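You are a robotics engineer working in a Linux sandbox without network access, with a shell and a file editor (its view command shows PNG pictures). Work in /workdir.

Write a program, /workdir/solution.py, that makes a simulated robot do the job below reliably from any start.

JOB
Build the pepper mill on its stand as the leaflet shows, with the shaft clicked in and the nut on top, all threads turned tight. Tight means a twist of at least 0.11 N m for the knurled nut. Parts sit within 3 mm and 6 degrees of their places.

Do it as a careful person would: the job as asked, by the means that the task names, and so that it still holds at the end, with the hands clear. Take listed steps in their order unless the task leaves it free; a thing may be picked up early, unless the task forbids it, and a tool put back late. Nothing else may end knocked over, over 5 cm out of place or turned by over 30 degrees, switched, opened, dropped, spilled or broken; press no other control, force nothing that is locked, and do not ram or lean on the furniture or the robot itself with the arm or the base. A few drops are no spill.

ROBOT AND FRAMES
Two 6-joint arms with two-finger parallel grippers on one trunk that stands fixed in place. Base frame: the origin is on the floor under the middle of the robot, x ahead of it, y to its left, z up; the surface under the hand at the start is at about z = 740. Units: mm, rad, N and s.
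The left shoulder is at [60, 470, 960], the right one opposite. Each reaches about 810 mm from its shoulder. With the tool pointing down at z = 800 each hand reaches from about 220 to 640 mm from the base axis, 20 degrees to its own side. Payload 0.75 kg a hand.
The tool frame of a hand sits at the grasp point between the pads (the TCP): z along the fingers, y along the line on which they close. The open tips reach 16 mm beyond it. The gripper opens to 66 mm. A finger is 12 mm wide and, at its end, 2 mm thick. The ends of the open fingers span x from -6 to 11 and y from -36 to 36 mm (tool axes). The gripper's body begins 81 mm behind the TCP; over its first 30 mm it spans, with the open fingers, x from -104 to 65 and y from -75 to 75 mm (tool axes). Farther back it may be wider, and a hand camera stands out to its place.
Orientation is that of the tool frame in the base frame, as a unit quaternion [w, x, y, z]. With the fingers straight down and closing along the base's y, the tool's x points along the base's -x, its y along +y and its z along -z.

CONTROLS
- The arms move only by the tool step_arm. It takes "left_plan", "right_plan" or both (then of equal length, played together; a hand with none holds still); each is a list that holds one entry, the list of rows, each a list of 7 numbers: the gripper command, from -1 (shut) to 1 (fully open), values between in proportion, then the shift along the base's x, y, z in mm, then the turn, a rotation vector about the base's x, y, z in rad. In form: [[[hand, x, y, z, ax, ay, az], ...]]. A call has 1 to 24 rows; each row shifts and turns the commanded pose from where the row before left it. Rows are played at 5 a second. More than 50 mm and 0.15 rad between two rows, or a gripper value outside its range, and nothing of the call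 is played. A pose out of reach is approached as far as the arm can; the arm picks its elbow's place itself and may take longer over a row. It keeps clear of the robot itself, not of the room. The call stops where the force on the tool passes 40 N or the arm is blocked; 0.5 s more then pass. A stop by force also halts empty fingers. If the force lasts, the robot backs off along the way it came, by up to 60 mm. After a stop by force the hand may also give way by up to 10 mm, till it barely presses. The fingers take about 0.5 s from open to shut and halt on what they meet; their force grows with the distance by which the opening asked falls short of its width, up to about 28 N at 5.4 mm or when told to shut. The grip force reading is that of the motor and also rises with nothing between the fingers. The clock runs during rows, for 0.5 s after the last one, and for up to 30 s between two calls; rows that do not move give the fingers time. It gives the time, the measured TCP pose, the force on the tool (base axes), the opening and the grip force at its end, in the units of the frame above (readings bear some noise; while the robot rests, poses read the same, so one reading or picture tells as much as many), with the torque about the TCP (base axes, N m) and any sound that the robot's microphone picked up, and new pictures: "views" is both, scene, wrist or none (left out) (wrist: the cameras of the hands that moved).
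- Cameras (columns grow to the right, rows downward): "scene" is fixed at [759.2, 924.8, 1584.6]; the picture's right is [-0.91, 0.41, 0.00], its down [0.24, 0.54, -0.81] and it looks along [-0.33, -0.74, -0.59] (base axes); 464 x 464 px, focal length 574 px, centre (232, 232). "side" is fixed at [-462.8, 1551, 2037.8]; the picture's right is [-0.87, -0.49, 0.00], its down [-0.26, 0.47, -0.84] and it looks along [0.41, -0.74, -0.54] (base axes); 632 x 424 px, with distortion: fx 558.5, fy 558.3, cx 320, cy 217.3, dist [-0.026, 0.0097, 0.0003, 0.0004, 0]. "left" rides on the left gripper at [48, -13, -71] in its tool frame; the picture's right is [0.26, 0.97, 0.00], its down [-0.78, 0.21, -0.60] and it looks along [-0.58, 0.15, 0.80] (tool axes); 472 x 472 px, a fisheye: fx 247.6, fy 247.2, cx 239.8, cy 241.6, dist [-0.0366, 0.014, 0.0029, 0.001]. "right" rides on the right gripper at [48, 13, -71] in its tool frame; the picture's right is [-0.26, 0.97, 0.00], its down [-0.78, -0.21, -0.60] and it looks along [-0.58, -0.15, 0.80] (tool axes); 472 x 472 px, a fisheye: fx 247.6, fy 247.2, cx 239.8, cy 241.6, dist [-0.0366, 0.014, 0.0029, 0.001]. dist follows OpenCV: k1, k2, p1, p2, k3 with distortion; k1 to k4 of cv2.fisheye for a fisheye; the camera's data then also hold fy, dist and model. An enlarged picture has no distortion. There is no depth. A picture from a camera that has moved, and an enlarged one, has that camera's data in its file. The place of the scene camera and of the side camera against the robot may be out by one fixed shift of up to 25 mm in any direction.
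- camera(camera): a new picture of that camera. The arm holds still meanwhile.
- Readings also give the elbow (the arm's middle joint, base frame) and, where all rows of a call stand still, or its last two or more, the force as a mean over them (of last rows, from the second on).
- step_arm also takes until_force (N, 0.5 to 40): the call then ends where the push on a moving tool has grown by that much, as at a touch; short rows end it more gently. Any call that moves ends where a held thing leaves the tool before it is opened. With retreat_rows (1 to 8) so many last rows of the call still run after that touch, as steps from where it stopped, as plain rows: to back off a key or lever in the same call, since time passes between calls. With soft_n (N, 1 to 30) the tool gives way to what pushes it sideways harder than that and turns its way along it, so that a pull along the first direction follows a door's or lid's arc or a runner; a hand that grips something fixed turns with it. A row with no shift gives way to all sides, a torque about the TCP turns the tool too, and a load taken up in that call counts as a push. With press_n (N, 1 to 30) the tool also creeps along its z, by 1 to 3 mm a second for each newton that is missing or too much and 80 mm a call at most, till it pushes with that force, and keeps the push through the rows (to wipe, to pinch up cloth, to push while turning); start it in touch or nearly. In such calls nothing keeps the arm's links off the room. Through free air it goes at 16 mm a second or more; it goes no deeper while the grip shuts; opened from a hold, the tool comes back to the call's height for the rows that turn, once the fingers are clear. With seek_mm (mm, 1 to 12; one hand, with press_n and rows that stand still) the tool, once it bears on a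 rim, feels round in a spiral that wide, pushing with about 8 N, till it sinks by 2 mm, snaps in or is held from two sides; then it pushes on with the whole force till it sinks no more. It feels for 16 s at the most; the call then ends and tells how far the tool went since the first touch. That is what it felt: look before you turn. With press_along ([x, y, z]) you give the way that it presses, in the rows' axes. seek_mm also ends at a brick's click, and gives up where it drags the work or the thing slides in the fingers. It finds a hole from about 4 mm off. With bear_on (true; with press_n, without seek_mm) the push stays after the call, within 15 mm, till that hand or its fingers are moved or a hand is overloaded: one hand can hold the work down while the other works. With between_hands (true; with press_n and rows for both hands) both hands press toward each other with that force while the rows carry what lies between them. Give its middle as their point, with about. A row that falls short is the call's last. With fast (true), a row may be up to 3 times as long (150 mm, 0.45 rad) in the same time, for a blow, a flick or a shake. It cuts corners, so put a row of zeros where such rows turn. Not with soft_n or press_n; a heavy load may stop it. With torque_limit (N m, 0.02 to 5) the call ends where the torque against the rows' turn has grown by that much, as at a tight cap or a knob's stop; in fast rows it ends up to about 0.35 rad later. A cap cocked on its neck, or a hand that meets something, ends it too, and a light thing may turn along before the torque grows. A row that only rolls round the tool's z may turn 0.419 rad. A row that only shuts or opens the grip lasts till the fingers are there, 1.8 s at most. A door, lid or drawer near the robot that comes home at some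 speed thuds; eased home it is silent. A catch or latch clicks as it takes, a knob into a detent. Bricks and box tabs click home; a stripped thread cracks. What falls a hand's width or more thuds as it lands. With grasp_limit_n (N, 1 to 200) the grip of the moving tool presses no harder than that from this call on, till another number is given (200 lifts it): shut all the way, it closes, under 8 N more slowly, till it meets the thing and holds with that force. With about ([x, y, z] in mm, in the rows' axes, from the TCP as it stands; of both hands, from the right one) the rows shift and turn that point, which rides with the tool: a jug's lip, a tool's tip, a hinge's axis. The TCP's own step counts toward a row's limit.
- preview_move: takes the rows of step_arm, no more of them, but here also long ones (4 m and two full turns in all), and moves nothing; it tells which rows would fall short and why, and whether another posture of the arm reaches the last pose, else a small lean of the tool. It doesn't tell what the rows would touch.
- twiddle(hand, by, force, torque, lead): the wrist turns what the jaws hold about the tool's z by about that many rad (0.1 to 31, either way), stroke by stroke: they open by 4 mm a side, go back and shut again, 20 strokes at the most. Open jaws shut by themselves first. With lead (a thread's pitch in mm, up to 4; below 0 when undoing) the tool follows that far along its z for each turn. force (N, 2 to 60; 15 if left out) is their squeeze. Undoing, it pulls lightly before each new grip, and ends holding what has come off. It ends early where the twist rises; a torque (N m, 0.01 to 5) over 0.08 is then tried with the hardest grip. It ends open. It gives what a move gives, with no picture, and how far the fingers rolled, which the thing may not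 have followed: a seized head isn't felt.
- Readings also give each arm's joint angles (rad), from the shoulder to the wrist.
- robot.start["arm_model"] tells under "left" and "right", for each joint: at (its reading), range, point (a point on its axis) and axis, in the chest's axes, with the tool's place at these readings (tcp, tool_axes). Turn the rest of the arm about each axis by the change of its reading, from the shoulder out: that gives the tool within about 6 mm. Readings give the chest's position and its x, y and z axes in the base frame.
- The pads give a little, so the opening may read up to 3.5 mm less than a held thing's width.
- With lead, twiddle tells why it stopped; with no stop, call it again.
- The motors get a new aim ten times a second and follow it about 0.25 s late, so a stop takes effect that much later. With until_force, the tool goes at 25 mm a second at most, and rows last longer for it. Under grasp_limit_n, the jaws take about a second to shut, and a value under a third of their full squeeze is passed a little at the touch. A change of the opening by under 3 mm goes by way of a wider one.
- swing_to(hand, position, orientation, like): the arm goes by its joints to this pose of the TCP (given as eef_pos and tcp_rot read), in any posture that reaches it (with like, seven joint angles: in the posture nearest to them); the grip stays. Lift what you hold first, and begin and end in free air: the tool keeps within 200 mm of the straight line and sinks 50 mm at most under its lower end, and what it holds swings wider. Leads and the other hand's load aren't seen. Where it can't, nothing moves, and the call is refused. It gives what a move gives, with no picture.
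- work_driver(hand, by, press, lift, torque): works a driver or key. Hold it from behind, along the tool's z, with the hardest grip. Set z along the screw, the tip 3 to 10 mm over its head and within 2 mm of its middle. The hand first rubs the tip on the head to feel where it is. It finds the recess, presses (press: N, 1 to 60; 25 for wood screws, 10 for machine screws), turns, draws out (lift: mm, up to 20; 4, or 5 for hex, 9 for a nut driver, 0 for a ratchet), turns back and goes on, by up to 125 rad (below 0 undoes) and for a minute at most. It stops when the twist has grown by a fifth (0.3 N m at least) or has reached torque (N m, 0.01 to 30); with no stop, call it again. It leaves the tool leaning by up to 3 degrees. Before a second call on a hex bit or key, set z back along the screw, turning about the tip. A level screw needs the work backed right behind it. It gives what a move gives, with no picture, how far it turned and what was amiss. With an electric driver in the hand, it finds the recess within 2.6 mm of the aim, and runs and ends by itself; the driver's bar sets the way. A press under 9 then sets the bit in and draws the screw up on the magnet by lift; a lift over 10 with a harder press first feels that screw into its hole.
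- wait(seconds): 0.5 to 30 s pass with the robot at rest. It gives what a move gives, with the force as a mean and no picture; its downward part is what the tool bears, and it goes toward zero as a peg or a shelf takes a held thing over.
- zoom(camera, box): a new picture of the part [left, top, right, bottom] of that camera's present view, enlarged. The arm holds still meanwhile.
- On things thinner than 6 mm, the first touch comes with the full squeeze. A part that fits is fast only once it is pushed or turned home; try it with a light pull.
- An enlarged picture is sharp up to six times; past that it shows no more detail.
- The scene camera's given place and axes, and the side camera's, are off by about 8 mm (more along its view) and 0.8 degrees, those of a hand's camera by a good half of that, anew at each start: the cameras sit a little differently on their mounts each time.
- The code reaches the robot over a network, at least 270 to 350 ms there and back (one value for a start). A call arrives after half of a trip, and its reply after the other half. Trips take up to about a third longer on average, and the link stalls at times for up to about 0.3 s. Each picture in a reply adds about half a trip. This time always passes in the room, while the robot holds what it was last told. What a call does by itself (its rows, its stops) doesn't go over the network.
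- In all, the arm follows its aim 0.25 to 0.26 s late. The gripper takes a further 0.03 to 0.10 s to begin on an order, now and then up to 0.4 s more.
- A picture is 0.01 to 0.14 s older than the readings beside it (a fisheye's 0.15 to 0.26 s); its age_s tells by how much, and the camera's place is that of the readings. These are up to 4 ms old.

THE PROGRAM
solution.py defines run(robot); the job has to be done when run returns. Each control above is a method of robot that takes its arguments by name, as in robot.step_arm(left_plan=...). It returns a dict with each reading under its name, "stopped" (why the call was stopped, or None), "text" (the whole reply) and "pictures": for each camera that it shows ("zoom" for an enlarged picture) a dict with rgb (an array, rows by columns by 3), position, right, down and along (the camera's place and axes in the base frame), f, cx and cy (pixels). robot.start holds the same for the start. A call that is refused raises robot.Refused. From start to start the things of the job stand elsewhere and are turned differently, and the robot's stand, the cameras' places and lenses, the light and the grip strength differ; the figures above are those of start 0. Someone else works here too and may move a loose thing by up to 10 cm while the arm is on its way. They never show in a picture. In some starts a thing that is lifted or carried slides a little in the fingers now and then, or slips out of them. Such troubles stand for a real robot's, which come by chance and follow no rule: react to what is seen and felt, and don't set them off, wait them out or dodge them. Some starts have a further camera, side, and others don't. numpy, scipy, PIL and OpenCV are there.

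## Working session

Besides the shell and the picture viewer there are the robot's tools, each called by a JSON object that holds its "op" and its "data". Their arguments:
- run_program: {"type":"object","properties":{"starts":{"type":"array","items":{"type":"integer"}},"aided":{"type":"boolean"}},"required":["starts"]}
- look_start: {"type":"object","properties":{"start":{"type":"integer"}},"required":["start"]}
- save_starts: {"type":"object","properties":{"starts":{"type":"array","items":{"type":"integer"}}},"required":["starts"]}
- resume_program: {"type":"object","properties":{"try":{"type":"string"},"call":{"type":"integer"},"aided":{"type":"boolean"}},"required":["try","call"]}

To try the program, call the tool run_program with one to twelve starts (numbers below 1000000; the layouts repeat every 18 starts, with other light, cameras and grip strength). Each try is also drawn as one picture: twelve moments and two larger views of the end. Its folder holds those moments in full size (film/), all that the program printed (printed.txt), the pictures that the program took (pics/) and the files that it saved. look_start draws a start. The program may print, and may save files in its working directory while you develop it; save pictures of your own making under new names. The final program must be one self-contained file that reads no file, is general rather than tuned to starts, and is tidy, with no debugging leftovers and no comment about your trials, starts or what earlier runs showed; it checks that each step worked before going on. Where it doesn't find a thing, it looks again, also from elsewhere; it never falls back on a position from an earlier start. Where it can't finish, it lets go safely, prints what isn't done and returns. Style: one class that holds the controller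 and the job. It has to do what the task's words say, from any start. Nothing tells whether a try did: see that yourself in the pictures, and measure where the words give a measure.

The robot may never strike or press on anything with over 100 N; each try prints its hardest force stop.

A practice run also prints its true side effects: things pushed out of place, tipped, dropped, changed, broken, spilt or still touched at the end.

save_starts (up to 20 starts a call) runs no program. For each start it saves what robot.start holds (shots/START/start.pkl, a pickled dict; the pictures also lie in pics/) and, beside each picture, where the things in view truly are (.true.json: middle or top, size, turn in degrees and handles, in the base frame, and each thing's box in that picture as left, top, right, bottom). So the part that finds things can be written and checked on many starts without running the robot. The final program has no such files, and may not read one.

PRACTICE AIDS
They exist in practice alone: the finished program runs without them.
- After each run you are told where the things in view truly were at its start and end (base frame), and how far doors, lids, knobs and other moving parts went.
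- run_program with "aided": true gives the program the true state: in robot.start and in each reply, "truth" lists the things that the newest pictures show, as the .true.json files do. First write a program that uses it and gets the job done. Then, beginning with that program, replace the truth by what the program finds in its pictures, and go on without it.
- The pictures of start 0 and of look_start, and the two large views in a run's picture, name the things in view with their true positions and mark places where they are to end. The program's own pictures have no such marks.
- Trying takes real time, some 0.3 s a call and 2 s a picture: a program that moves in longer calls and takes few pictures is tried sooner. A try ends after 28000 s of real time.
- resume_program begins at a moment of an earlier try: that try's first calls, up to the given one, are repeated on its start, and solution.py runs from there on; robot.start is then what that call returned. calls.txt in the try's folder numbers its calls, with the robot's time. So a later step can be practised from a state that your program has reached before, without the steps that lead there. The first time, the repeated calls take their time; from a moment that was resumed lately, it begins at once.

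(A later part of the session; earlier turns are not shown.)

{"op": "run_program", "data": {"starts": [0,1,2,4,5,7,8,9,11,13,14,16], "aided": true}}

```text
start 0: the program ran to its end; ended at 96 s after 72 calls; force stops 0; side effects: none; picture: runs/008_start0/film.png
truly, at the start (base frame, mm): mill stand middle [557.0, -150.0, 751.0], turned -121.0 degrees; grinding ring middle [462.0, -639.0, 747.0], turned -92.0 degrees; mill spring middle [388.0, -18.0, 751.0], turned 174.0 degrees; mill foot middle [568.0, 283.0, 766.0], turned -135.0 degrees; mill band middle [322.0, 145.0, 749.0], turned 23.0 degrees; mill waist middle [460.0, 26.0, 775.0], turned -86.0 degrees; mill window middle [353.0, 288.0, 762.0], turned -141.0 degrees; mill shoulder middle [589.0, 14.0, 755.0], turned 65.0 degrees; guide bush middle [325.0, -235.0, 748.0], turned 147.0 degrees; drive plate middle [493.0, -422.0, 756.0], turned -123.0 degrees; mill head middle [308.0, -79.0, 763.0], turned -95.0 degrees; mill shaft middle [554.0, -305.0, 850.0], turned 153.0 degrees; knurled nut middle [390.0, -253.0, 749.0], turned 12.0 degrees; mill body board middle [455.0, 160.0, 745.0], turned -90.0 degrees; mill works board middle [448.0, -470.0, 751.0], turned -83.0 degrees
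truly, at the end (base frame, mm): mill stand middle [557.0, -150.0, 751.0], turned -121.0 degrees; grinding ring middle [462.0, -639.0, 747.0], turned -92.0 degrees; mill spring middle [388.0, -18.0, 751.0], turned 174.0 degrees; mill foot middle [568.0, 283.0, 766.0], turned -135.0 degrees; mill band middle [322.0, 145.0, 749.0], turned 23.0 degrees; mill waist middle [460.0, 26.0, 775.0], turned -86.0 degrees; mill window middle [353.0, 288.0, 762.0], turned -141.0 degrees; mill shoulder middle [589.0, 14.0, 755.0], turned 65.0 degrees; guide bush middle [325.0, -235.0, 748.0], turned 147.0 degrees; drive plate middle [493.0, -422.0, 756.0], turned -123.0 degrees; mill head middle [308.0, -79.0, 763.0], turned -95.0 degrees; mill shaft middle [554.0, -305.0, 850.0], turned 153.0 degrees; knurled nut middle [390.0, -253.0, 749.0], turned 12.0 degrees; mill works board middle [448.0, -470.0, 751.0], turned -83.0 degrees

start 1: the program ran to its end; ended at 98 s after 71 calls; force stops 0; side effects: none; picture: runs/008_start1/film.png
truly, at the start (base frame, mm): mill stand middle [379.0, -143.0, 751.0], turned 7.0 degrees; grinding ring middle [319.0, -363.0, 755.0], turned 129.0 degrees; mill spring middle [262.0, -175.0, 751.0], turned 166.0 degrees; mill foot middle [367.0, 237.0, 770.0], turned 122.0 degrees; mill band middle [343.0, -21.0, 749.0], turned 9.0 degrees; mill waist middle [516.0, -133.0, 765.0], turned -143.0 degrees; mill window middle [450.0, 366.0, 762.0], turned -157.0 degrees; mill shoulder middle [531.0, 106.0, 761.0], turned 94.0 degrees; guide bush middle [429.0, -393.0, 758.0], turned 52.0 degrees; drive plate middle [453.0, -285.0, 756.0], turned 147.0 degrees; mill head middle [558.0, 246.0, 768.0], turned 68.0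 degrees; mill shaft middle [310.0, -464.0, 850.0], turned -5.0 degrees; knurled nut middle [266.0, -358.0, 749.0], turned 170.0 degrees; mill works board middle [416.0, -424.0, 751.0], turned -89.0 degrees; mill body board middle [441.0, 203.0, 745.0], turned -100.0 degrees; pepper mill leaflet middle [741.0, -168.0, 873.0], turned -71.0 degrees
truly, at the end (base frame, mm): mill stand middle [379.0, -143.0, 751.0], turned 7.0 degrees; grinding ring middle [319.0, -363.0, 755.0], turned 129.0 degrees; mill spring middle [262.0, -175.0, 751.0], turned 166.0 degrees; mill foot middle [367.0, 237.0, 770.0], turned 122.0 degrees; mill band middle [343.0, -21.0, 749.0], turned 9.0 degrees; mill waist middle [516.0, -133.0, 765.0], turned -143.0 degrees; mill window middle [450.0, 366.0, 762.0], turned -157.0 degrees; mill shoulder middle [531.0, 106.0, 761.0], turned 94.0 degrees; guide bush middle [429.0, -393.0, 758.0], turned 52.0 degrees; drive plate middle [453.0, -285.0, 756.0], turned 147.0 degrees; mill head middle [558.0, 246.0, 768.0], turned 68.0 degrees; mill shaft middle [310.0, -464.0, 850.0], turned -5.0 degrees; knurled nut middle [266.0, -358.0, 749.0], turned 170.0 degrees; mill works board middle [416.0, -424.0, 751.0], turned -89.0 degrees

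start 2: the program ran to its end; ended at 98 s after 72 calls; force stops 0; side effects: none; picture: runs/008_start2/film.png
truly, at the start (base frame, mm): mill stand middle [520.0, -49.0, 751.0], turned 11.0 degrees; grinding ring middle [357.0, -31.0, 747.0], turned -59.0 degrees; mill spring middle [529.0, -185.0, 751.0], turned -77.0 degrees; mill foot middle [564.0, 73.0, 760.0], turned 63.0 degrees; mill band middle [375.0, 149.0, 756.0], turned 112.0 degrees; mill waist middle [323.0, 248.0, 765.0], turned 57.0 degrees; mill window middle [491.0, 388.0, 764.0], turned -138.0 degrees; mill shoulder middle [318.0, 388.0, 755.0], turned -139.0 degrees; guide bush middle [398.0, -159.0, 748.0], turned 144.0 degrees; drive plate middle [618.0, -338.0, 746.0], turned -143.0 degrees; mill head middle [467.0, 170.0, 773.0], turned 2.0 degrees; mill shaft middle [422.0, -556.0, 850.0], turned -143.0 degrees; knurled nut middle [523.0, -227.0, 759.0], turned 78.0 degrees; mill body board middle [482.0, 263.0, 745.0], turned -91.0 degrees; mill works board middle [455.0, -360.0, 751.0], turned -90.0 degrees
truly, at the end (base frame, mm): mill stand middle [520.0, -49.0, 751.0], turned 11.0 degrees; grinding ring middle [357.0, -31.0, 747.0], turned -59.0 degrees; mill spring middle [529.0, -185.0, 751.0], turned -77.0 degrees; mill foot middle [564.0, 73.0, 760.0], turned 63.0 degrees; mill band middle [375.0, 149.0, 756.0], turned 112.0 degrees; mill waist middle [323.0, 248.0, 765.0], turned 57.0 degrees; mill window middle [491.0, 388.0, 764.0], turned -138.0 degrees; mill shoulder middle [318.0, 388.0, 755.0], turned -139.0 degrees; guide bush middle [398.0, -159.0, 748.0], turned 144.0 degrees; drive plate middle [618.0, -338.0, 746.0], turned -143.0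 degrees; mill head middle [467.0, 170.0, 773.0], turned 2.0 degrees; mill shaft middle [422.0, -556.0, 850.0], turned -143.0 degrees; knurled nut middle [523.0, -227.0, 759.0], turned 78.0 degrees; mill works board middle [455.0, -360.0, 751.0], turned -90.0 degrees; checked napkin middle [411.0, -732.0, 755.0], its own corners [[436.0, -699.0, 741.0], [472.0, -825.0, 741.0], [437.0, -689.0, 749.0], [352.0, -637.0, 741.0]], 31% lying open

start 4: the program ran to its end; ended at 96 s after 72 calls; force stops 0; side effects: none; picture: runs/008_start4/film.png
truly, at the start (base frame, mm): mill stand middle [505.0, 27.0, 751.0], turned -71.0 degrees; grinding ring middle [587.0, -222.0, 747.0], turned -109.0 degrees; mill spring middle [562.0, -403.0, 751.0], turned 122.0 degrees; mill foot middle [530.0, 523.0, 767.0], turned -79.0 degrees; mill band middle [310.0, 152.0, 749.0], turned -69.0 degrees; mill waist middle [308.0, 448.0, 765.0], turned -89.0 degrees; mill window middle [595.0, 434.0, 754.0], turned 41.0 degrees; mill shoulder middle [384.0, 457.0, 765.0], turned -23.0 degrees; guide bush middle [367.0, -303.0, 758.0], turned -99.0 degrees; drive plate middle [508.0, -103.0, 746.0], turned -125.0 degrees; mill head middle [556.0, 307.0, 770.0], turned -76.0 degrees; mill shaft middle [586.0, -110.0, 850.0], turned 75.0 degrees; knurled nut middle [469.0, -429.0, 749.0], turned -143.0 degrees; mill body board middle [455.0, 360.0, 745.0], turned -90.0 degrees; mill works board middle [412.0, -265.0, 751.0], turned -87.0 degrees
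truly, at the end (base frame, mm): mill stand middle [505.0, 27.0, 751.0], turned -71.0 degrees; grinding ring middle [587.0, -222.0, 747.0], turned -109.0 degrees; mill spring middle [562.0, -403.0, 751.0], turned 122.0 degrees; mill foot middle [530.0, 523.0, 767.0], turned -79.0 degrees; mill band middle [310.0, 152.0, 749.0], turned -69.0 degrees; mill waist middle [308.0, 448.0, 765.0], turned -89.0 degrees; mill window middle [595.0, 434.0, 754.0], turned 41.0 degrees; mill shoulder middle [384.0, 457.0, 765.0], turned -23.0 degrees; guide bush middle [367.0, -303.0, 758.0], turned -99.0 degrees; drive plate middle [508.0, -103.0, 746.0], turned -125.0 degrees; mill head middle [556.0, 307.0, 770.0], turned -76.0 degrees; mill shaft middle [586.0, -110.0, 850.0], turned 75.0 degrees; knurled nut middle [469.0, -429.0, 749.0], turned -143.0 degrees; checked napkin middle [411.0, -632.0, 755.0], its own corners [[436.0, -598.0, 741.0], [472.0, -725.0, 741.0], [437.0, -589.0, 749.0], [352.0, -537.0, 741.0]], 31% lying open; mill body board middle [455.0, 360.0, 745.0], turned -90.0 degrees; mill works board middle [412.0, -265.0, 751.0], turned -87.0 degrees

start 5: the program ran to its end; ended at 95 s after 71 calls; force stops 0; side effects: none; picture: runs/008_start5/film.png
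truly, at the start (base frame, mm): mill stand middle [552.0, 4.0, 751.0], turned -12.0 degrees; grinding ring middle [503.0, -308.0, 757.0], turned -70.0 degrees; mill spring middle [414.0, -404.0, 761.0], turned 177.0 degrees; mill foot middle [592.0, 325.0, 760.0], turned 67.0 degrees; mill band middle [529.0, 506.0, 759.0], turned 17.0 degrees; mill waist middle [332.0, 85.0, 765.0], turned -47.0 degrees; mill window middle [464.0, 342.0, 764.0], turned 126.0 degrees; mill shoulder middle [323.0, 342.0, 755.0], turned 61.0 degrees; guide bush middle [315.0, -131.0, 748.0], turned 53.0 degrees; drive plate middle [286.0, -208.0, 746.0], turned -5.0 degrees; mill head middle [320.0, 247.0, 763.0], turned 48.0 degrees; mill shaft middle [483.0, -544.0, 755.0], turned -179.0 degrees; knurled nut middle [428.0, -162.0, 759.0], turned 16.0 degrees; mill body board middle [469.0, 360.0, 745.0], turned -88.0 degrees; mill works board middle [455.0, -260.0, 751.0], turned -90.0 degrees
truly, at the end (base frame, mm): mill stand middle [552.0, 4.0, 751.0], turned -12.0 degrees; grinding ring middle [503.0, -308.0, 757.0], turned -70.0 degrees; mill spring middle [414.0, -404.0, 761.0], turned 177.0 degrees; mill foot middle [592.0, 325.0, 760.0], turned 67.0 degrees; mill band middle [529.0, 506.0, 759.0], turned 17.0 degrees; mill waist middle [332.0, 85.0, 765.0], turned -47.0 degrees; mill window middle [464.0, 342.0, 764.0], turned 126.0 degrees; mill shoulder middle [323.0, 342.0, 755.0], turned 61.0 degrees; guide bush middle [315.0, -131.0, 748.0], turned 53.0 degrees; drive plate middle [286.0, -208.0, 746.0], turned -5.0 degrees; mill head middle [320.0, 247.0, 763.0], turned 48.0 degrees; mill shaft middle [483.0, -544.0, 755.0], turned -179.0 degrees; knurled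 nut middle [428.0, -162.0, 759.0], turned 16.0 degrees; checked napkin middle [415.0, -633.0, 754.0], its own corners [[449.0, -603.0, 741.0], [471.0, -727.0, 741.0], [439.0, -585.0, 750.0], [351.0, -538.0, 741.0]], 31% lying open; mill body board middle [469.0, 360.0, 745.0], turned -88.0 degrees; mill works board middle [455.0, -260.0, 751.0], turned -90.0 degrees

start 7: the program ran to its end; ended at 95 s after 72 calls; force stops 0; side effects: none; picture: runs/008_start7/film.png
truly, at the start (base frame, mm): mill stand middle [448.0, 75.0, 751.0], turned 26.0 degrees; grinding ring middle [360.0, -72.0, 747.0], turned 160.0 degrees; mill spring middle [647.0, -283.0, 751.0], turned -111.0 degrees; mill foot middle [441.0, 593.0, 760.0], turned -37.0 degrees; mill band middle [458.0, 378.0, 759.0], turned 91.0 degrees; mill waist middle [557.0, 240.0, 771.0], turned -79.0 degrees; mill window middle [633.0, 549.0, 754.0], turned 42.0 degrees; mill shoulder middle [535.0, 324.0, 765.0], turned 1.0 degrees; guide bush middle [637.0, -69.0, 748.0], turned -14.0 degrees; drive plate middle [589.0, -265.0, 756.0], turned -62.0 degrees; mill head middle [636.0, 115.0, 763.0], turned 85.0 degrees; mill shaft middle [271.0, -139.0, 735.0], turned -83.0 degrees; knurled nut middle [628.0, -363.0, 749.0], turned -22.0 degrees; mill works board middle [505.0, -210.0, 751.0], turned -90.0 degrees; mill body board middle [505.0, 410.0, 745.0], turned -90.0 degrees
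truly, at the end (base frame, mm): mill stand middle [448.0, 75.0, 751.0], turned 26.0 degrees; grinding ring middle [360.0, -72.0, 747.0], turned 160.0 degrees; mill spring middle [647.0, -283.0, 751.0], turned -111.0 degrees; mill foot middle [441.0, 593.0, 760.0], turned -37.0 degrees; mill band middle [458.0, 378.0, 759.0], turned 91.0 degrees; mill waist middle [557.0, 240.0, 771.0], turned -79.0 degrees; mill window middle [633.0, 549.0, 754.0], turned 42.0 degrees; mill shoulder middle [535.0, 324.0, 765.0], turned 1.0 degrees; guide bush middle [637.0, -69.0, 748.0], turned -14.0 degrees; drive plate middle [589.0, -265.0, 756.0], turned -62.0 degrees; mill head middle [636.0, 115.0, 763.0], turned 85.0 degrees; mill shaft middle [271.0, -139.0, 735.0], turned -83.0 degrees; knurled nut middle [628.0, -363.0, 749.0], turned -22.0 degrees; checked napkin middle [461.0, -582.0, 755.0], its own corners [[486.0, -548.0, 741.0], [522.0, -675.0, 741.0], [487.0, -539.0, 749.0], [402.0, -487.0, 741.0]], 31% lying open; mill body board middle [505.0, 410.0, 745.0], turned -90.0 degrees

start 8: the program ran to its end; ended at 98 s after 72 calls; force stops 0; side effects: none; picture: runs/008_start8/film.png
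truly, at the start (base frame, mm): mill stand middle [359.0, -121.0, 751.0], turned -158.0 degrees; grinding ring middle [559.0, -496.0, 747.0], turned -131.0 degrees; mill spring middle [265.0, -334.0, 751.0], turned -111.0 degrees; mill foot middle [523.0, 293.0, 767.0], turned 135.0 degrees; mill band middle [535.0, -12.0, 749.0], turned -142.0 degrees; mill waist middle [273.0, 89.0, 765.0], turned 103.0 degrees; mill window middle [342.0, 281.0, 764.0], turned -177.0 degrees; mill shoulder middle [427.0, 297.0, 765.0], turned -157.0 degrees; guide bush middle [460.0, -263.0, 754.0], turned 49.0 degrees; drive plate middle [424.0, -374.0, 756.0], turned 31.0 degrees; mill head middle [505.0, 173.0, 773.0], turned 82.0 degrees; mill shaft middle [387.0, -558.0, 860.0], turned -6.0 degrees; knurled nut middle [539.0, -329.0, 749.0], turned -152.0 degrees; mill works board middle [434.0, -431.0, 751.0], turned -77.0 degrees; mill body board middle [427.0, 202.0, 745.0], turned -85.0 degrees; pepper mill leaflet middle [714.0, -51.0, 873.0], turned -89.0 degrees
truly, at the end (base frame, mm): mill stand middle [359.0, -121.0, 751.0], turned -158.0 degrees; grinding ring middle [559.0, -496.0, 747.0], turned -131.0 degrees; mill spring middle [265.0, -334.0, 751.0], turned -111.0 degrees; mill foot middle [523.0, 293.0, 767.0], turned 135.0 degrees; mill band middle [535.0, -12.0, 749.0], turned -142.0 degrees; mill waist middle [273.0, 89.0, 765.0], turned 103.0 degrees; mill window middle [342.0, 281.0, 764.0], turned -177.0 degrees; mill shoulder middle [427.0, 297.0, 765.0], turned -157.0 degrees; guide bush middle [460.0, -263.0, 754.0], turned 49.0 degrees; drive plate middle [424.0, -374.0, 756.0], turned 31.0 degrees; mill head middle [505.0, 173.0, 773.0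], turned 82.0 degrees; mill shaft middle [387.0, -558.0, 860.0], turned -6.0 degrees; knurled nut middle [539.0, -329.0, 749.0], turned -152.0 degrees; mill works board middle [434.0, -431.0, 751.0], turned -77.0 degrees

start 9: the program ran to its end; ended at 93 s after 72 calls; force stops 0; side effects: none; picture: runs/008_start9/film.png
truly, at the start (base frame, mm): mill stand middle [356.0, -65.0, 751.0], turned -178.0 degrees; grinding ring middle [317.0, -310.0, 747.0], turned 126.0 degrees; mill spring middle [427.0, -538.0, 751.0], turned 179.0 degrees; mill foot middle [501.0, 439.0, 760.0], turned -165.0 degrees; mill band middle [306.0, 141.0, 749.0], turned 5.0 degrees; mill waist middle [389.0, 98.0, 772.0], turned 144.0 degrees; mill window middle [594.0, 165.0, 754.0], turned 160.0 degrees; mill shoulder middle [589.0, 299.0, 755.0], turned 78.0 degrees; guide bush middle [563.0, -151.0, 748.0], turned -64.0 degrees; drive plate middle [465.0, -201.0, 756.0], turned 174.0 degrees; mill head middle [593.0, 56.0, 763.0], turned -134.0 degrees; mill shaft middle [587.0, -365.0, 850.0], turned -128.0 degrees; knurled nut middle [392.0, 30.0, 749.0], turned -152.0 degrees; mill body board middle [455.0, 260.0, 745.0], turned -90.0 degrees; mill works board middle [430.0, -347.0, 751.0], turned -92.0 degrees
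truly, at the end (base frame, mm): mill stand middle [356.0, -65.0, 751.0], turned -178.0 degrees; grinding ring middle [317.0, -310.0, 747.0], turned 126.0 degrees; mill spring middle [427.0, -538.0, 751.0], turned 179.0 degrees; mill foot middle [501.0, 439.0, 760.0], turned -165.0 degrees; mill band middle [306.0, 141.0, 749.0], turned 5.0 degrees; mill waist middle [389.0, 98.0, 772.0], turned 144.0 degrees; mill window middle [594.0, 165.0, 754.0], turned 160.0 degrees; mill shoulder middle [589.0, 299.0, 755.0], turned 78.0 degrees; guide bush middle [563.0, -151.0, 748.0], turned -64.0 degrees; drive plate middle [465.0, -201.0, 756.0], turned 174.0 degrees; mill head middle [593.0, 56.0, 763.0], turned -134.0 degrees; mill shaft middle [587.0, -365.0, 850.0], turned -128.0 degrees; knurled nut middle [392.0, 30.0, 749.0], turned -152.0 degrees; mill works board middle [430.0, -347.0, 751.0], turned -92.0 degrees; checked napkin middle [411.0, -732.0, 755.0], its own corners [[436.0, -699.0, 741.0], [472.0, -825.0, 741.0], [437.0, -689.0, 749.0], [352.0, -637.0, 741.0]], 31% lying open; mill body board middle [455.0, 260.0, 745.0], turned -90.0 degrees

start 11: the program ran to its end; ended at 97 s after 72 calls; force stops 0; side effects: none; picture: runs/008_start11/film.png
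truly, at the start (base frame, mm): mill stand middle [439.0, 19.0, 751.0], turned 119.0 degrees; grinding ring middle [562.0, -156.0, 747.0], turned -62.0 degrees; mill spring middle [570.0, -394.0, 746.0], turned 98.0 degrees; mill foot middle [396.0, 491.0, 760.0], turned -63.0 degrees; mill band middle [602.0, 300.0, 755.0], turned 17.0 degrees; mill waist middle [594.0, -58.0, 765.0], turned -131.0 degrees; mill window middle [597.0, 408.0, 760.0], turned 95.0 degrees; mill shoulder middle [319.0, 215.0, 755.0], turned -112.0 degrees; guide bush middle [454.0, -489.0, 748.0], turned 155.0 degrees; drive plate middle [487.0, -256.0, 756.0], turned -88.0 degrees; mill head middle [319.0, 374.0, 763.0], turned 2.0 degrees; mill shaft middle [479.0, -140.0, 850.0], turned -162.0 degrees; knurled nut middle [405.0, -287.0, 759.0], turned 124.0 degrees; mill body board middle [489.0, 308.0, 745.0], turned -88.0 degrees; mill works board middle [464.0, -316.0, 751.0], turned -87.0 degrees
truly, at the end (base frame, mm): mill stand middle [439.0, 19.0, 751.0], turned 119.0 degrees; grinding ring middle [562.0, -156.0, 747.0], turned -62.0 degrees; mill spring middle [570.0, -394.0, 746.0], turned 98.0 degrees; mill foot middle [396.0, 491.0, 760.0], turned -63.0 degrees; mill band middle [602.0, 300.0, 755.0], turned 17.0 degrees; mill waist middle [594.0, -58.0, 765.0], turned -131.0 degrees; mill window middle [597.0, 408.0, 760.0], turned 95.0 degrees; mill shoulder middle [319.0, 215.0, 755.0], turned -112.0 degrees; guide bush middle [454.0, -489.0, 748.0], turned 155.0 degrees; drive plate middle [487.0, -256.0, 756.0], turned -88.0 degrees; mill head middle [319.0, 374.0, 763.0], turned 2.0 degrees; mill shaft middle [479.0, -140.0, 850.0], turned -162.0 degrees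; knurled nut middle [405.0, -287.0, 759.0], turned 124.0 degrees; checked napkin middle [411.0, -682.0, 755.0], its own corners [[436.0, -649.0, 741.0], [472.0, -775.0, 741.0], [437.0, -639.0, 749.0], [352.0, -587.0, 741.0]], 31% lying open; mill works board middle [464.0, -316.0, 751.0], turned -87.0 degrees; mill body board middle [489.0, 308.0, 745.0], turned -88.0 degrees

start 13: the program ran to its end; ended at 95 s after 72 calls; force stops 0; side effects: none; picture: runs/008_start13/film.png
truly, at the start (base frame, mm): mill stand middle [581.0, -103.0, 751.0], turned 107.0 degrees; grinding ring middle [390.0, -404.0, 757.0], turned 61.0 degrees; mill spring middle [317.0, -354.0, 751.0], turned 63.0 degrees; mill foot middle [365.0, 232.0, 760.0], turned -149.0 degrees; mill band middle [316.0, -3.0, 749.0], turned -58.0 degrees; mill waist middle [596.0, 297.0, 775.0], turned 147.0 degrees; mill window middle [594.0, 178.0, 761.0], turned 27.0 degrees; mill shoulder middle [352.0, -156.0, 755.0], turned -10.0 degrees; guide bush middle [325.0, -539.0, 748.0], turned 75.0 degrees; drive plate middle [341.0, -235.0, 746.0], turned 147.0 degrees; mill head middle [469.0, 225.0, 773.0], turned -170.0 degrees; mill shaft middle [592.0, -531.0, 850.0], turned -102.0 degrees; knurled nut middle [587.0, -378.0, 749.0], turned 161.0 degrees; mill works board middle [455.0, -460.0, 751.0], turned -90.0 degrees; mill body board middle [494.0, 202.0, 745.0], turned -100.0 degrees
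truly, at the end (base frame, mm): mill stand middle [581.0, -103.0, 751.0], turned 107.0 degrees; grinding ring middle [390.0, -404.0, 757.0], turned 61.0 degrees; mill spring middle [317.0, -354.0, 751.0], turned 63.0 degrees; mill foot middle [365.0, 232.0, 760.0], turned -149.0 degrees; mill band middle [316.0, -3.0, 749.0], turned -58.0 degrees; mill waist middle [596.0, 297.0, 775.0], turned 147.0 degrees; mill window middle [594.0, 178.0, 761.0], turned 27.0 degrees; mill shoulder middle [352.0, -156.0, 755.0], turned -10.0 degrees; guide bush middle [325.0, -539.0, 748.0], turned 75.0 degrees; drive plate middle [341.0, -235.0, 746.0], turned 147.0 degrees; mill head middle [469.0, 225.0, 773.0], turned -170.0 degrees; mill shaft middle [592.0, -531.0, 850.0], turned -102.0 degrees; knurled nut middle [587.0, -378.0, 749.0], turned 161.0 degrees; mill works board middle [455.0, -460.0, 751.0], turned -90.0 degrees

start 14: the program ran to its end; ended at 99 s after 72 calls; force stops 0; side effects: none; picture: runs/008_start14/film.png
truly, at the start (base frame, mm): mill stand middle [371.0, 41.0, 751.0], turned -157.0 degrees; grinding ring middle [407.0, -401.0, 757.0], turned 148.0 degrees; mill spring middle [585.0, -379.0, 751.0], turned 4.0 degrees; mill foot middle [496.0, 362.0, 770.0], turned -15.0 degrees; mill band middle [314.0, 267.0, 749.0], turned -47.0 degrees; mill waist middle [437.0, 165.0, 765.0], turned -174.0 degrees; mill window middle [587.0, 442.0, 754.0], turned -155.0 degrees; mill shoulder middle [586.0, 270.0, 755.0], turned -159.0 degrees; guide bush middle [544.0, -157.0, 755.0], turned 39.0 degrees; drive plate middle [459.0, -398.0, 756.0], turned 175.0 degrees; mill head middle [439.0, 278.0, 773.0], turned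 169.0 degrees; mill shaft middle [313.0, -209.0, 850.0], turned 0.0 degrees; knurled nut middle [432.0, -131.0, 759.0], turned 10.0 degrees; mill body board middle [455.0, 360.0, 745.0], turned -90.0 degrees; mill works board middle [446.0, -253.0, 751.0], turned -90.0 degrees
truly, at the end (base frame, mm): mill stand middle [371.0, 41.0, 751.0], turned -157.0 degrees; grinding ring middle [407.0, -401.0, 757.0], turned 148.0 degrees; mill spring middle [585.0, -379.0, 751.0], turned 4.0 degrees; mill foot middle [496.0, 362.0, 770.0], turned -15.0 degrees; mill band middle [314.0, 267.0, 749.0], turned -47.0 degrees; mill waist middle [437.0, 165.0, 765.0], turned -174.0 degrees; mill window middle [587.0, 442.0, 754.0], turned -155.0 degrees; mill shoulder middle [586.0, 270.0, 755.0], turned -159.0 degrees; guide bush middle [544.0, -157.0, 755.0], turned 39.0 degrees; drive plate middle [459.0, -398.0, 756.0], turned 175.0 degrees; mill head middle [439.0, 278.0, 773.0], turned 169.0 degrees; mill shaft middle [313.0, -209.0, 850.0], turned 0.0 degrees; knurled nut middle [432.0, -131.0, 759.0], turned 10.0 degrees; checked napkin middle [411.0, -632.0, 755.0], its own corners [[436.0, -599.0, 741.0], [472.0, -725.0, 741.0], [437.0, -589.0, 749.0], [352.0, -537.0, 741.0]], 31% lying open; mill body board middle [455.0, 360.0, 745.0], turned -90.0 degrees; mill works board middle [446.0, -253.0, 751.0], turned -90.0 degrees

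start 16: the program ran to its end; ended at 101 s after 72 calls; force stops 0; side effects: none; picture: runs/008_start16/film.png
truly, at the start (base frame, mm): mill stand middle [368.0, 14.0, 751.0], turned 3.0 degrees; grinding ring middle [327.0, -141.0, 747.0], turned 155.0 degrees; mill spring middle [401.0, -143.0, 751.0], turned -105.0 degrees; mill foot middle [580.0, 216.0, 760.0], turned 16.0 degrees; mill band middle [597.0, 61.0, 749.0], turned -145.0 degrees; mill waist middle [593.0, -75.0, 765.0], turned 115.0 degrees; mill window middle [488.0, 400.0, 764.0], turned 28.0 degrees; mill shoulder middle [444.0, 251.0, 765.0], turned 67.0 degrees; guide bush middle [572.0, -522.0, 748.0], turned 6.0 degrees; drive plate middle [513.0, -296.0, 753.0], turned -134.0 degrees; mill head middle [324.0, 233.0, 763.0], turned -109.0 degrees; mill shaft middle [316.0, -482.0, 860.0], turned -160.0 degrees; knurled nut middle [439.0, -242.0, 759.0], turned 24.0 degrees; mill body board middle [455.0, 260.0, 745.0], turned -90.0 degrees; mill works board middle [396.0, -374.0, 751.0], turned -103.0 degrees
truly, at the end (base frame, mm): mill stand middle [368.0, 14.0, 751.0], turned 3.0 degrees; grinding ring middle [327.0, -141.0, 747.0], turned 155.0 degrees; mill spring middle [401.0, -143.0, 751.0], turned -105.0 degrees; mill foot middle [580.0, 216.0, 760.0], turned 16.0 degrees; mill band middle [597.0, 61.0, 749.0], turned -145.0 degrees; mill waist middle [593.0, -75.0, 765.0], turned 115.0 degrees; mill window middle [488.0, 400.0, 764.0], turned 28.0 degrees; mill shoulder middle [444.0, 251.0, 765.0], turned 67.0 degrees; guide bush middle [572.0, -522.0, 748.0], turned 6.0 degrees; drive plate middle [513.0, -296.0, 753.0], turned -134.0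 degrees; mill head middle [324.0, 233.0, 763.0], turned -109.0 degrees; mill shaft middle [316.0, -482.0, 860.0], turned -160.0 degrees; knurled nut middle [439.0, -242.0, 759.0], turned 24.0 degrees; mill works board middle [396.0, -374.0, 751.0], turned -103.0 degrees; checked napkin middle [411.0, -732.0, 755.0], its own corners [[436.0, -699.0, 741.0], [472.0, -825.0, 741.0], [437.0, -689.0, 749.0], [352.0, -637.0, 741.0]], 31% lying open; mill body board middle [455.0, 260.0, 745.0], turned -90.0 degrees
```

```bash
cd /workdir; for r in runs/007*; do echo $r; grep -v "left \[\|right \[" $r/log.txt | cut -c1-150; done; cat runs/007_start0/log.txt
```

```text
runs/007*grep: runs/007*/log.txt: No such file or directory
cat: runs/007_start0/log.txt: No such file or directory
```

```bash
cd /workdir; ls; ls src dev runs | head -100
```

```text
dev
mill.py
pics
runs
shots
solution.py
src
start0
v
dev:
__pycache__
ba.py
base.py
devrun.py
fric.py
kfit.py
kin.py
lib.py
ov.py
sheet.py
t_cal.py
tour.py

runs:
002_start13
003_start9
004_start9
005_start5
005_start9
006_start9
008_start0
008_start1
008_start11
008_start13
008_start14
008_start16
008_start2
008_start4
008_start5
008_start7
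008_start8
008_start9

src:
a_geo.py
b_cal.py
m_ctl.py
```

```bash
cd /workdir; cat src/a_geo.py src/b_cal.py
```

```text
"""Builds the pepper mill with two soft arms and their hand cameras.

Lengths are in mm. A pose is a 4 x 4 matrix in the base frame.
"""
import itertools

import cv2
import numpy as np
from scipy import ndimage
from scipy.spatial.transform import Rotation

HANDS = ("left", "right")
OTHER = {"left": "right", "right": "left"}
SIDE = {"left": -1.0, "right": 1.0}
UP = np.array([0.0, 0.0, 1.0])

# ------------------------------------------------------------------ geometry


def unit(v):
    v = np.asarray(v, float)
    return v / (np.linalg.norm(v, axis=-1, keepdims=True) + 1e-12)


def pose(place=(0, 0, 0), turn=(0, 0, 0)):
    """The pose with this place and this rotation vector."""
    out = np.eye(4)
    out[:3, :3] = cv2.Rodrigues(np.array(turn, float))[0]
    out[:3, 3] = place
    return out


def turn_of(frame):
    return Rotation.from_matrix(frame[..., :3, :3]).as_rotvec()


def spin(axis, angle):
    """Turns about a coordinate axis, one for each angle."""
    angle = np.asarray(angle, float)
    out = np.zeros(angle.shape + (4, 4)) + np.eye(4)
    i, j = (axis + 1) % 3, (axis + 2) % 3
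    out[..., i, i] = out[..., j, j] = np.cos(angle)
    out[..., j, i] = np.sin(angle)
    out[..., i, j] = -np.sin(angle)
    return out


def shift(x=0.0, y=0.0, z=0.0):
    out = np.eye(4)
    out[:3, 3] = x, y, z
    return out


def inverse(frame):
    return np.linalg.inv(frame)


def apply(frame, points):
    return np.asarray(points, float) @ np.swapaxes(frame[..., :3, :3], -1, -2) + (
        frame[..., None, :3, 3] if frame.ndim > 2 else frame[:3, 3])


def nudged(frame, step):
    """The frame shifted by step[:3] and turned about its own origin by step[3:]."""
    out = pose(turn=step[3:]) @ frame
    out[:3, 3] = frame[:3, 3] + step[:3]
    return out


def gap(start, end):
    """The step that nudges start to end."""
    return np.r_[end[:3, 3] - start[:3, 3], turn_of(end @ inverse(start))]


def between(start, end, count):
    step = gap(start, end)
    return np.array([nudged(start, step * k / count) for k in range(1, count + 1)])


def aligned(frame, axis):
    """The frame turned the shortest way till its z lies along the axis."""
    normal = np.cross(frame[:3, 2], unit(axis))
    angle = np.arctan2(np.linalg.norm(normal), frame[:3, 2] @ unit(axis))
    normal = unit(normal) if np.linalg.norm(normal) > 1e-6 else frame[:3, 0]
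    return nudged(frame, np.r_[0, 0, 0, normal * angle])


def lean_of(frame):
    return np.degrees(np.arccos(np.clip(frame[2, 2], -1, 1)))


def yaw_of(frame):
    return np.arctan2(frame[1, 0] - frame[0, 1], frame[0, 0] + frame[1, 1])


def wrap(angle, period=2 * np.pi):
    return (angle + period / 2) % period - period / 2


def skew(v):
    return np.cross(np.eye(3), v[..., None, :])


def hand_turn(heading, lean, camera_on_top=True):
    """Fingers down, then leant by so many degrees toward the heading (rad)."""
    down = spin(2, heading) @ spin(1, np.pi - np.radians(lean))
    return down @ spin(2, np.pi) if camera_on_top else down


# ------------------------------------------------------------------ the arms

UPPER_ARM = np.array([59.55, 0.0, 300.0])
FOREARM = 300.0
HAND_LENGTH = 199.7
JOINT_LOW = np.array([-3.054, -1.815, 0.035, -3.054, -1.832, -3.054])
JOINT_HIGH = np.array([3.054, 1.221, 3.106, 3.054, 2.199, 3.054])
MAX_OPENING = 66.0


def shoulder_of(hand):
    return np.array([60.0, -470.0 * SIDE[hand], 960.0])


def links(hand, q):
    """Frames of the upper arm, the forearm, the wrist and the tool."""
    q = np.asarray(q, float)
    side = SIDE[hand]
    upper = shift(*shoulder_of(hand)) @ spin(2, side * q[..., 0]) @ spin(1, q[..., 1])
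    fore = upper @ shift(*UPPER_ARM) @ spin(1, q[..., 2])
    wrist = fore @ shift(z=FOREARM) @ spin(2, side * q[..., 3]) @ spin(1, q[..., 4])
    return upper, fore, wrist, wrist @ spin(2, side * q[..., 5]) @ shift(z=HAND_LENGTH)


def forward(hand, q):
    return links(hand, q)[3]


def solve_joints(hand, tool, flip):
    """Joint angles for tool poses, with the wrist bent as flip (1 or -1) says; NaN out of reach."""
    side, length = SIDE[hand], np.linalg.norm(UPPER_ARM)
    crank = np.arctan2(UPPER_ARM[0], UPPER_ARM[2])
    wrist = tool[..., :3, 3] - tool[..., :3, 2] * HAND_LENGTH - shoulder_of(hand)
    cosine = ((wrist ** 2).sum(-1) - length ** 2 - FOREARM ** 2) / (2 * length * FOREARM)
    elbow = np.arccos(np.where(np.abs(cosine) < 1, cosine, np.nan))
    lift = np.arctan2(np.hypot(wrist[..., 0], wrist[..., 1]), wrist[..., 2])
    lift = lift - np.arctan2(FOREARM * np.sin(elbow), length + FOREARM * np.cos(elbow))
    yaw = np.arctan2(wrist[..., 1], wrist[..., 0])
    rest = spin(1, -lift - elbow) @ spin(2, -yaw) @ tool
    return np.stack([
        side * yaw, lift - crank, elbow + crank,
        side * np.arctan2(flip * rest[..., 1, 2], flip * rest[..., 0, 2]),
        flip * np.arccos(np.clip(rest[..., 2, 2], -1, 1)),
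        side * np.arctan2(flip * rest[..., 2, 1], -flip * rest[..., 2, 0])], -1)


def loads(hand, q):
    """The lever of the hand's weight about each joint, in units of 100 mm."""
    upper, fore, wrist, tool = links(hand, q)
    weight = tool[..., :3, 3] - 100 * tool[..., :3, 2] - 30 * tool[..., :3, 0]
    hinges = [(upper, 1), (fore, 1), (fore, 2), (wrist, 1), (tool, 2)]
    levers = [np.cross(weight - f[..., :3, 3], f[..., :3, k])[..., 2] / 100 for f, k in hinges]
    return np.stack([0 * levers[0]] + levers, -1) * [1, 1, 1, SIDE[hand], 1, SIDE[hand]]


def dead_band(hand, q):
    """Middle and half width of the range in which each joint rests beside its command."""
    load = loads(hand, q)
    middle = load * [0, 4.4, 2.2, 2.0, 2.0, 2.0]
    half = np.abs(load) * [0, 3.9, 1.9, 0, 0, 0] + [2.3, 0, 0, 2.8, 4.0, 3.0]
    return middle / 1000, half / 1000


# ------------------------------------------------------------------ cameras


def camera_frame(picture):
    frame = np.eye(4)
    u, _, v = np.linalg.svd(np.stack([picture[k] for k in ("right", "down", "along")], 1))
    frame[:3, :3] = u @ v
    frame[:3, 3] = picture["position"]
    return frame


def fisheye_radius(angle, dist):
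    return angle * (1 + sum(k * angle ** (2 * n + 2) for n, k in enumerate(dist)))


def project(view, points):
    """Pixels (column, row) of points in the base frame."""
    frame = view["frame"]
    local = (np.asarray(points, float) - frame[:3, 3]) @ frame[:3, :3]
    if view.get("model") == "fisheye":
        off = np.linalg.norm(local[..., :2], axis=-1, keepdims=True) + 1e-9
        angle = np.minimum(np.arctan2(off, local[..., 2:]), 1.5)
        flat = local[..., :2] / off * fisheye_radius(angle, view["dist"])
    else:
        flat = local[..., :2] / np.maximum(local[..., 2:], 1e-3)
    return flat * [view["f"], view.get("fy", view["f"])] + [view["cx"] - 0.5, view["cy"] - 0.5]


def bearings(view, pixels):
    """Unit rays through pixels, in the camera's axes."""
    flat = np.asarray(pixels, float) - [view["cx"] - 0.5, view["cy"] - 0.5]
    flat = flat / [view["f"], view.get("fy", view["f"])]
    if view.get("model") != "fisheye":
        return unit(np.concatenate([flat, np.ones_like(flat[..., :1])], -1))
    radius = np.linalg.norm(flat, axis=-1, keepdims=True) + 1e-9
    angle = radius
    for _ in range(6):
        angle = angle * radius / fisheye_radius(angle, view["dist"])
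    return np.concatenate([flat / radius * np.sin(angle), np.cos(angle)], -1)


def on_plane(view, pixels, height):
    """Where the rays through pixels meet the level plane at this height."""
    eye = view["frame"][:3, 3]
    rays = bearings(view, pixels) @ view["frame"][:3, :3].T
    return eye + rays * (height - eye[2]) / np.minimum(rays[..., 2:], -1e-3)


def sample(image, pixels):
    """The image's values at pixels (an array of rows by columns by 2)."""
    return cv2.remap(image, pixels.astype(np.float32), None, cv2.INTER_LINEAR,
                     borderMode=cv2.BORDER_REPLICATE)


# ------------------------------------------------------------------ self-calibration

# An arm's errors: six joint zeros, the bend of five joints under load, the camera's mount.
ERROR_SPREAD = np.r_[np.radians([1, 1, 1, 3, 3, 3]), np.radians([0.05, 0.05, 0.1, 0.1, 0.1]),
                     4, 4, 4, np.radians([0.5, 0.5, 0.5])]


def true_joints(hand, q, errors):
    return q + errors[:6] + loads(hand, q) * np.r_[0, errors[6:11]]


def true_camera(view, errors):
    """Where a hand's camera was for this view, given the errors of its arm."""
    hand, q = view["hand"], view["q"]
    tool = forward(hand, true_joints(hand, q, errors))
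    return tool @ nudged(inverse(forward(hand, q)) @ view["read"], errors[11:])


def feature_tracks(views):
    """Rows of (view, point, ray in the camera's axes) for spots that several views show."""
    sift, matcher = cv2.SIFT_create(900, contrastThreshold=0.012), cv2.BFMatcher()
    rays, marks = [], []
    for view in views:
        spots, mark = sift.detectAndCompute(cv2.cvtColor(view["rgb"], cv2.COLOR_RGB2GRAY), view["free"])
        rays.append(bearings(view, np.array([s.pt for s in spots]) - 0.25))
        marks.append(np.sqrt(mark / mark.sum(1, keepdims=True)))
    group = {}

    def root(key):
        while group.setdefault(key, key) != key:
            key = group[key]
        return key

    for i, j in itertools.combinations(range(len(views)), 2):
        first, second = views[i]["read"], views[j]["read"]
        pairs = np.array([(a.queryIdx, a.trainIdx) for a, b in matcher.knnMatch(marks[i], marks[j], 2)
                          if a.distance < 0.8 * b.distance], int).reshape(-1, 2)
        a, b = rays[i][pairs[:, 0]], rays[j][pairs[:, 1]]
        normal = unit(np.cross(second[:3, 3] - first[:3, 3], a @ first[:3, :3].T))
        near = np.abs((normal * (b @ second[:3, :3].T)).sum(1)) < 0.2
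        if near.sum() < 14:
            continue
        a, b = a[near], b[near]
        good = cv2.findEssentialMat(a[:, :2] / a[:, 2:], b[:, :2] / b[:, 2:], np.eye(3),
                                    cv2.USAC_DEFAULT, 0.999, 0.003)[1]
        if good is not None and good.sum() >= 12:
            for u, v in pairs[near][good[:, 0] > 0]:
                group[root((i, u))] = root((j, v))
    tracks = {}
    for key in list(group):
        tracks.setdefault(root(key), []).append(key)
    tracks = [t for t in tracks.values() if len({i for i, _ in t}) == len(t)]
    return np.array([(i, n, *rays[i][u]) for n, t in enumerate(tracks) for i, u in t]).reshape(-1, 5)


def adjust_arms(views, tracks):
    """Bundle adjustment for both arms' errors.

    Gives the errors, their covariance, the points seen and how many of them fit each view.
    """
    seen, point = tracks[:, 0].astype(int), tracks[:, 1].astype(int)
    size, count = len(ERROR_SPREAD), point.max() + 1
    spread = np.tile(ERROR_SPREAD, 2)
    errors = np.zeros(2 * size)

    def per_point(values):
        total = np.zeros((count,) + values.shape[1:])
        np.add.at(total, point, values)
        return total

    weight = np.ones(len(tracks))
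    for tolerance in (0.05, 0.03, 0.02, 0.012, 0.008, 0.005, 0.004, 0.003, 0.002, 0.002, 0.002):
        frames, slopes = np.zeros((len(views), 4, 4)), np.zeros((len(views), 6, 2 * size))
        for n, view in enumerate(views):
            own = HANDS.index(view["hand"]) * size + np.arange(size)
            frames[n] = true_camera(view, errors[own])
            for k, change in zip(own, np.diag(ERROR_SPREAD) * 0.01):
                slopes[n, :, k] = gap(frames[n], true_camera(view, errors[own] + change)) * 100
        eyes = frames[seen, :3, 3]
        rays = np.einsum("nij,nj->ni", frames[seen, :3, :3], tracks[:, 2:])
        across = np.eye(3) - rays[:, :, None] * rays[:, None, :]
        reach = np.full(len(tracks), 500.0)
        for _ in range(3):
            pull = across * (weight / reach ** 2 + 1e-14)[:, None, None]
            points = np.linalg.solve(per_point(pull) + 1e-16 * np.eye(3), per_point(pull @ eyes[:, :, None]))[..., 0]
            reach = np.maximum(np.linalg.norm(points[point] - eyes, axis=1), 100)
            miss = unit(points[point] - eyes) - rays
            weight = 1 / (1 + (miss ** 2).sum(1) / tolerance ** 2) ** 2
        by_point = across / reach[:, None, None]
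        by_error = -by_point @ slopes[seen, :3] + skew(rays) @ slopes[seen, 3:]
        trust = (weight / max(tolerance, 0.003) ** 2)[:, None, None]
        own = np.linalg.inv(per_point(by_point @ by_point * trust) + 1e-8 * np.eye(3))
        mixed = per_point(by_point @ by_error * trust)
        reduced = by_error - by_point @ (own @ mixed)[point]
        reduced, rest = [(x * np.sqrt(trust)).reshape(len(tracks) * 3, -1) for x in (reduced, miss[:, :, None])]
        covariance = np.linalg.inv(reduced.T @ reduced + np.eye(2 * size))
        errors -= spread * (covariance @ (reduced.T @ rest[:, 0] + errors / spread))
    fits = weight > 0.25
    firm = np.bincount(point[fits], minlength=count) >= 3
    return (dict(zip(HANDS, errors.reshape(2, size))), covariance, points[firm],
            np.bincount(seen[fits], minlength=len(views)))
```

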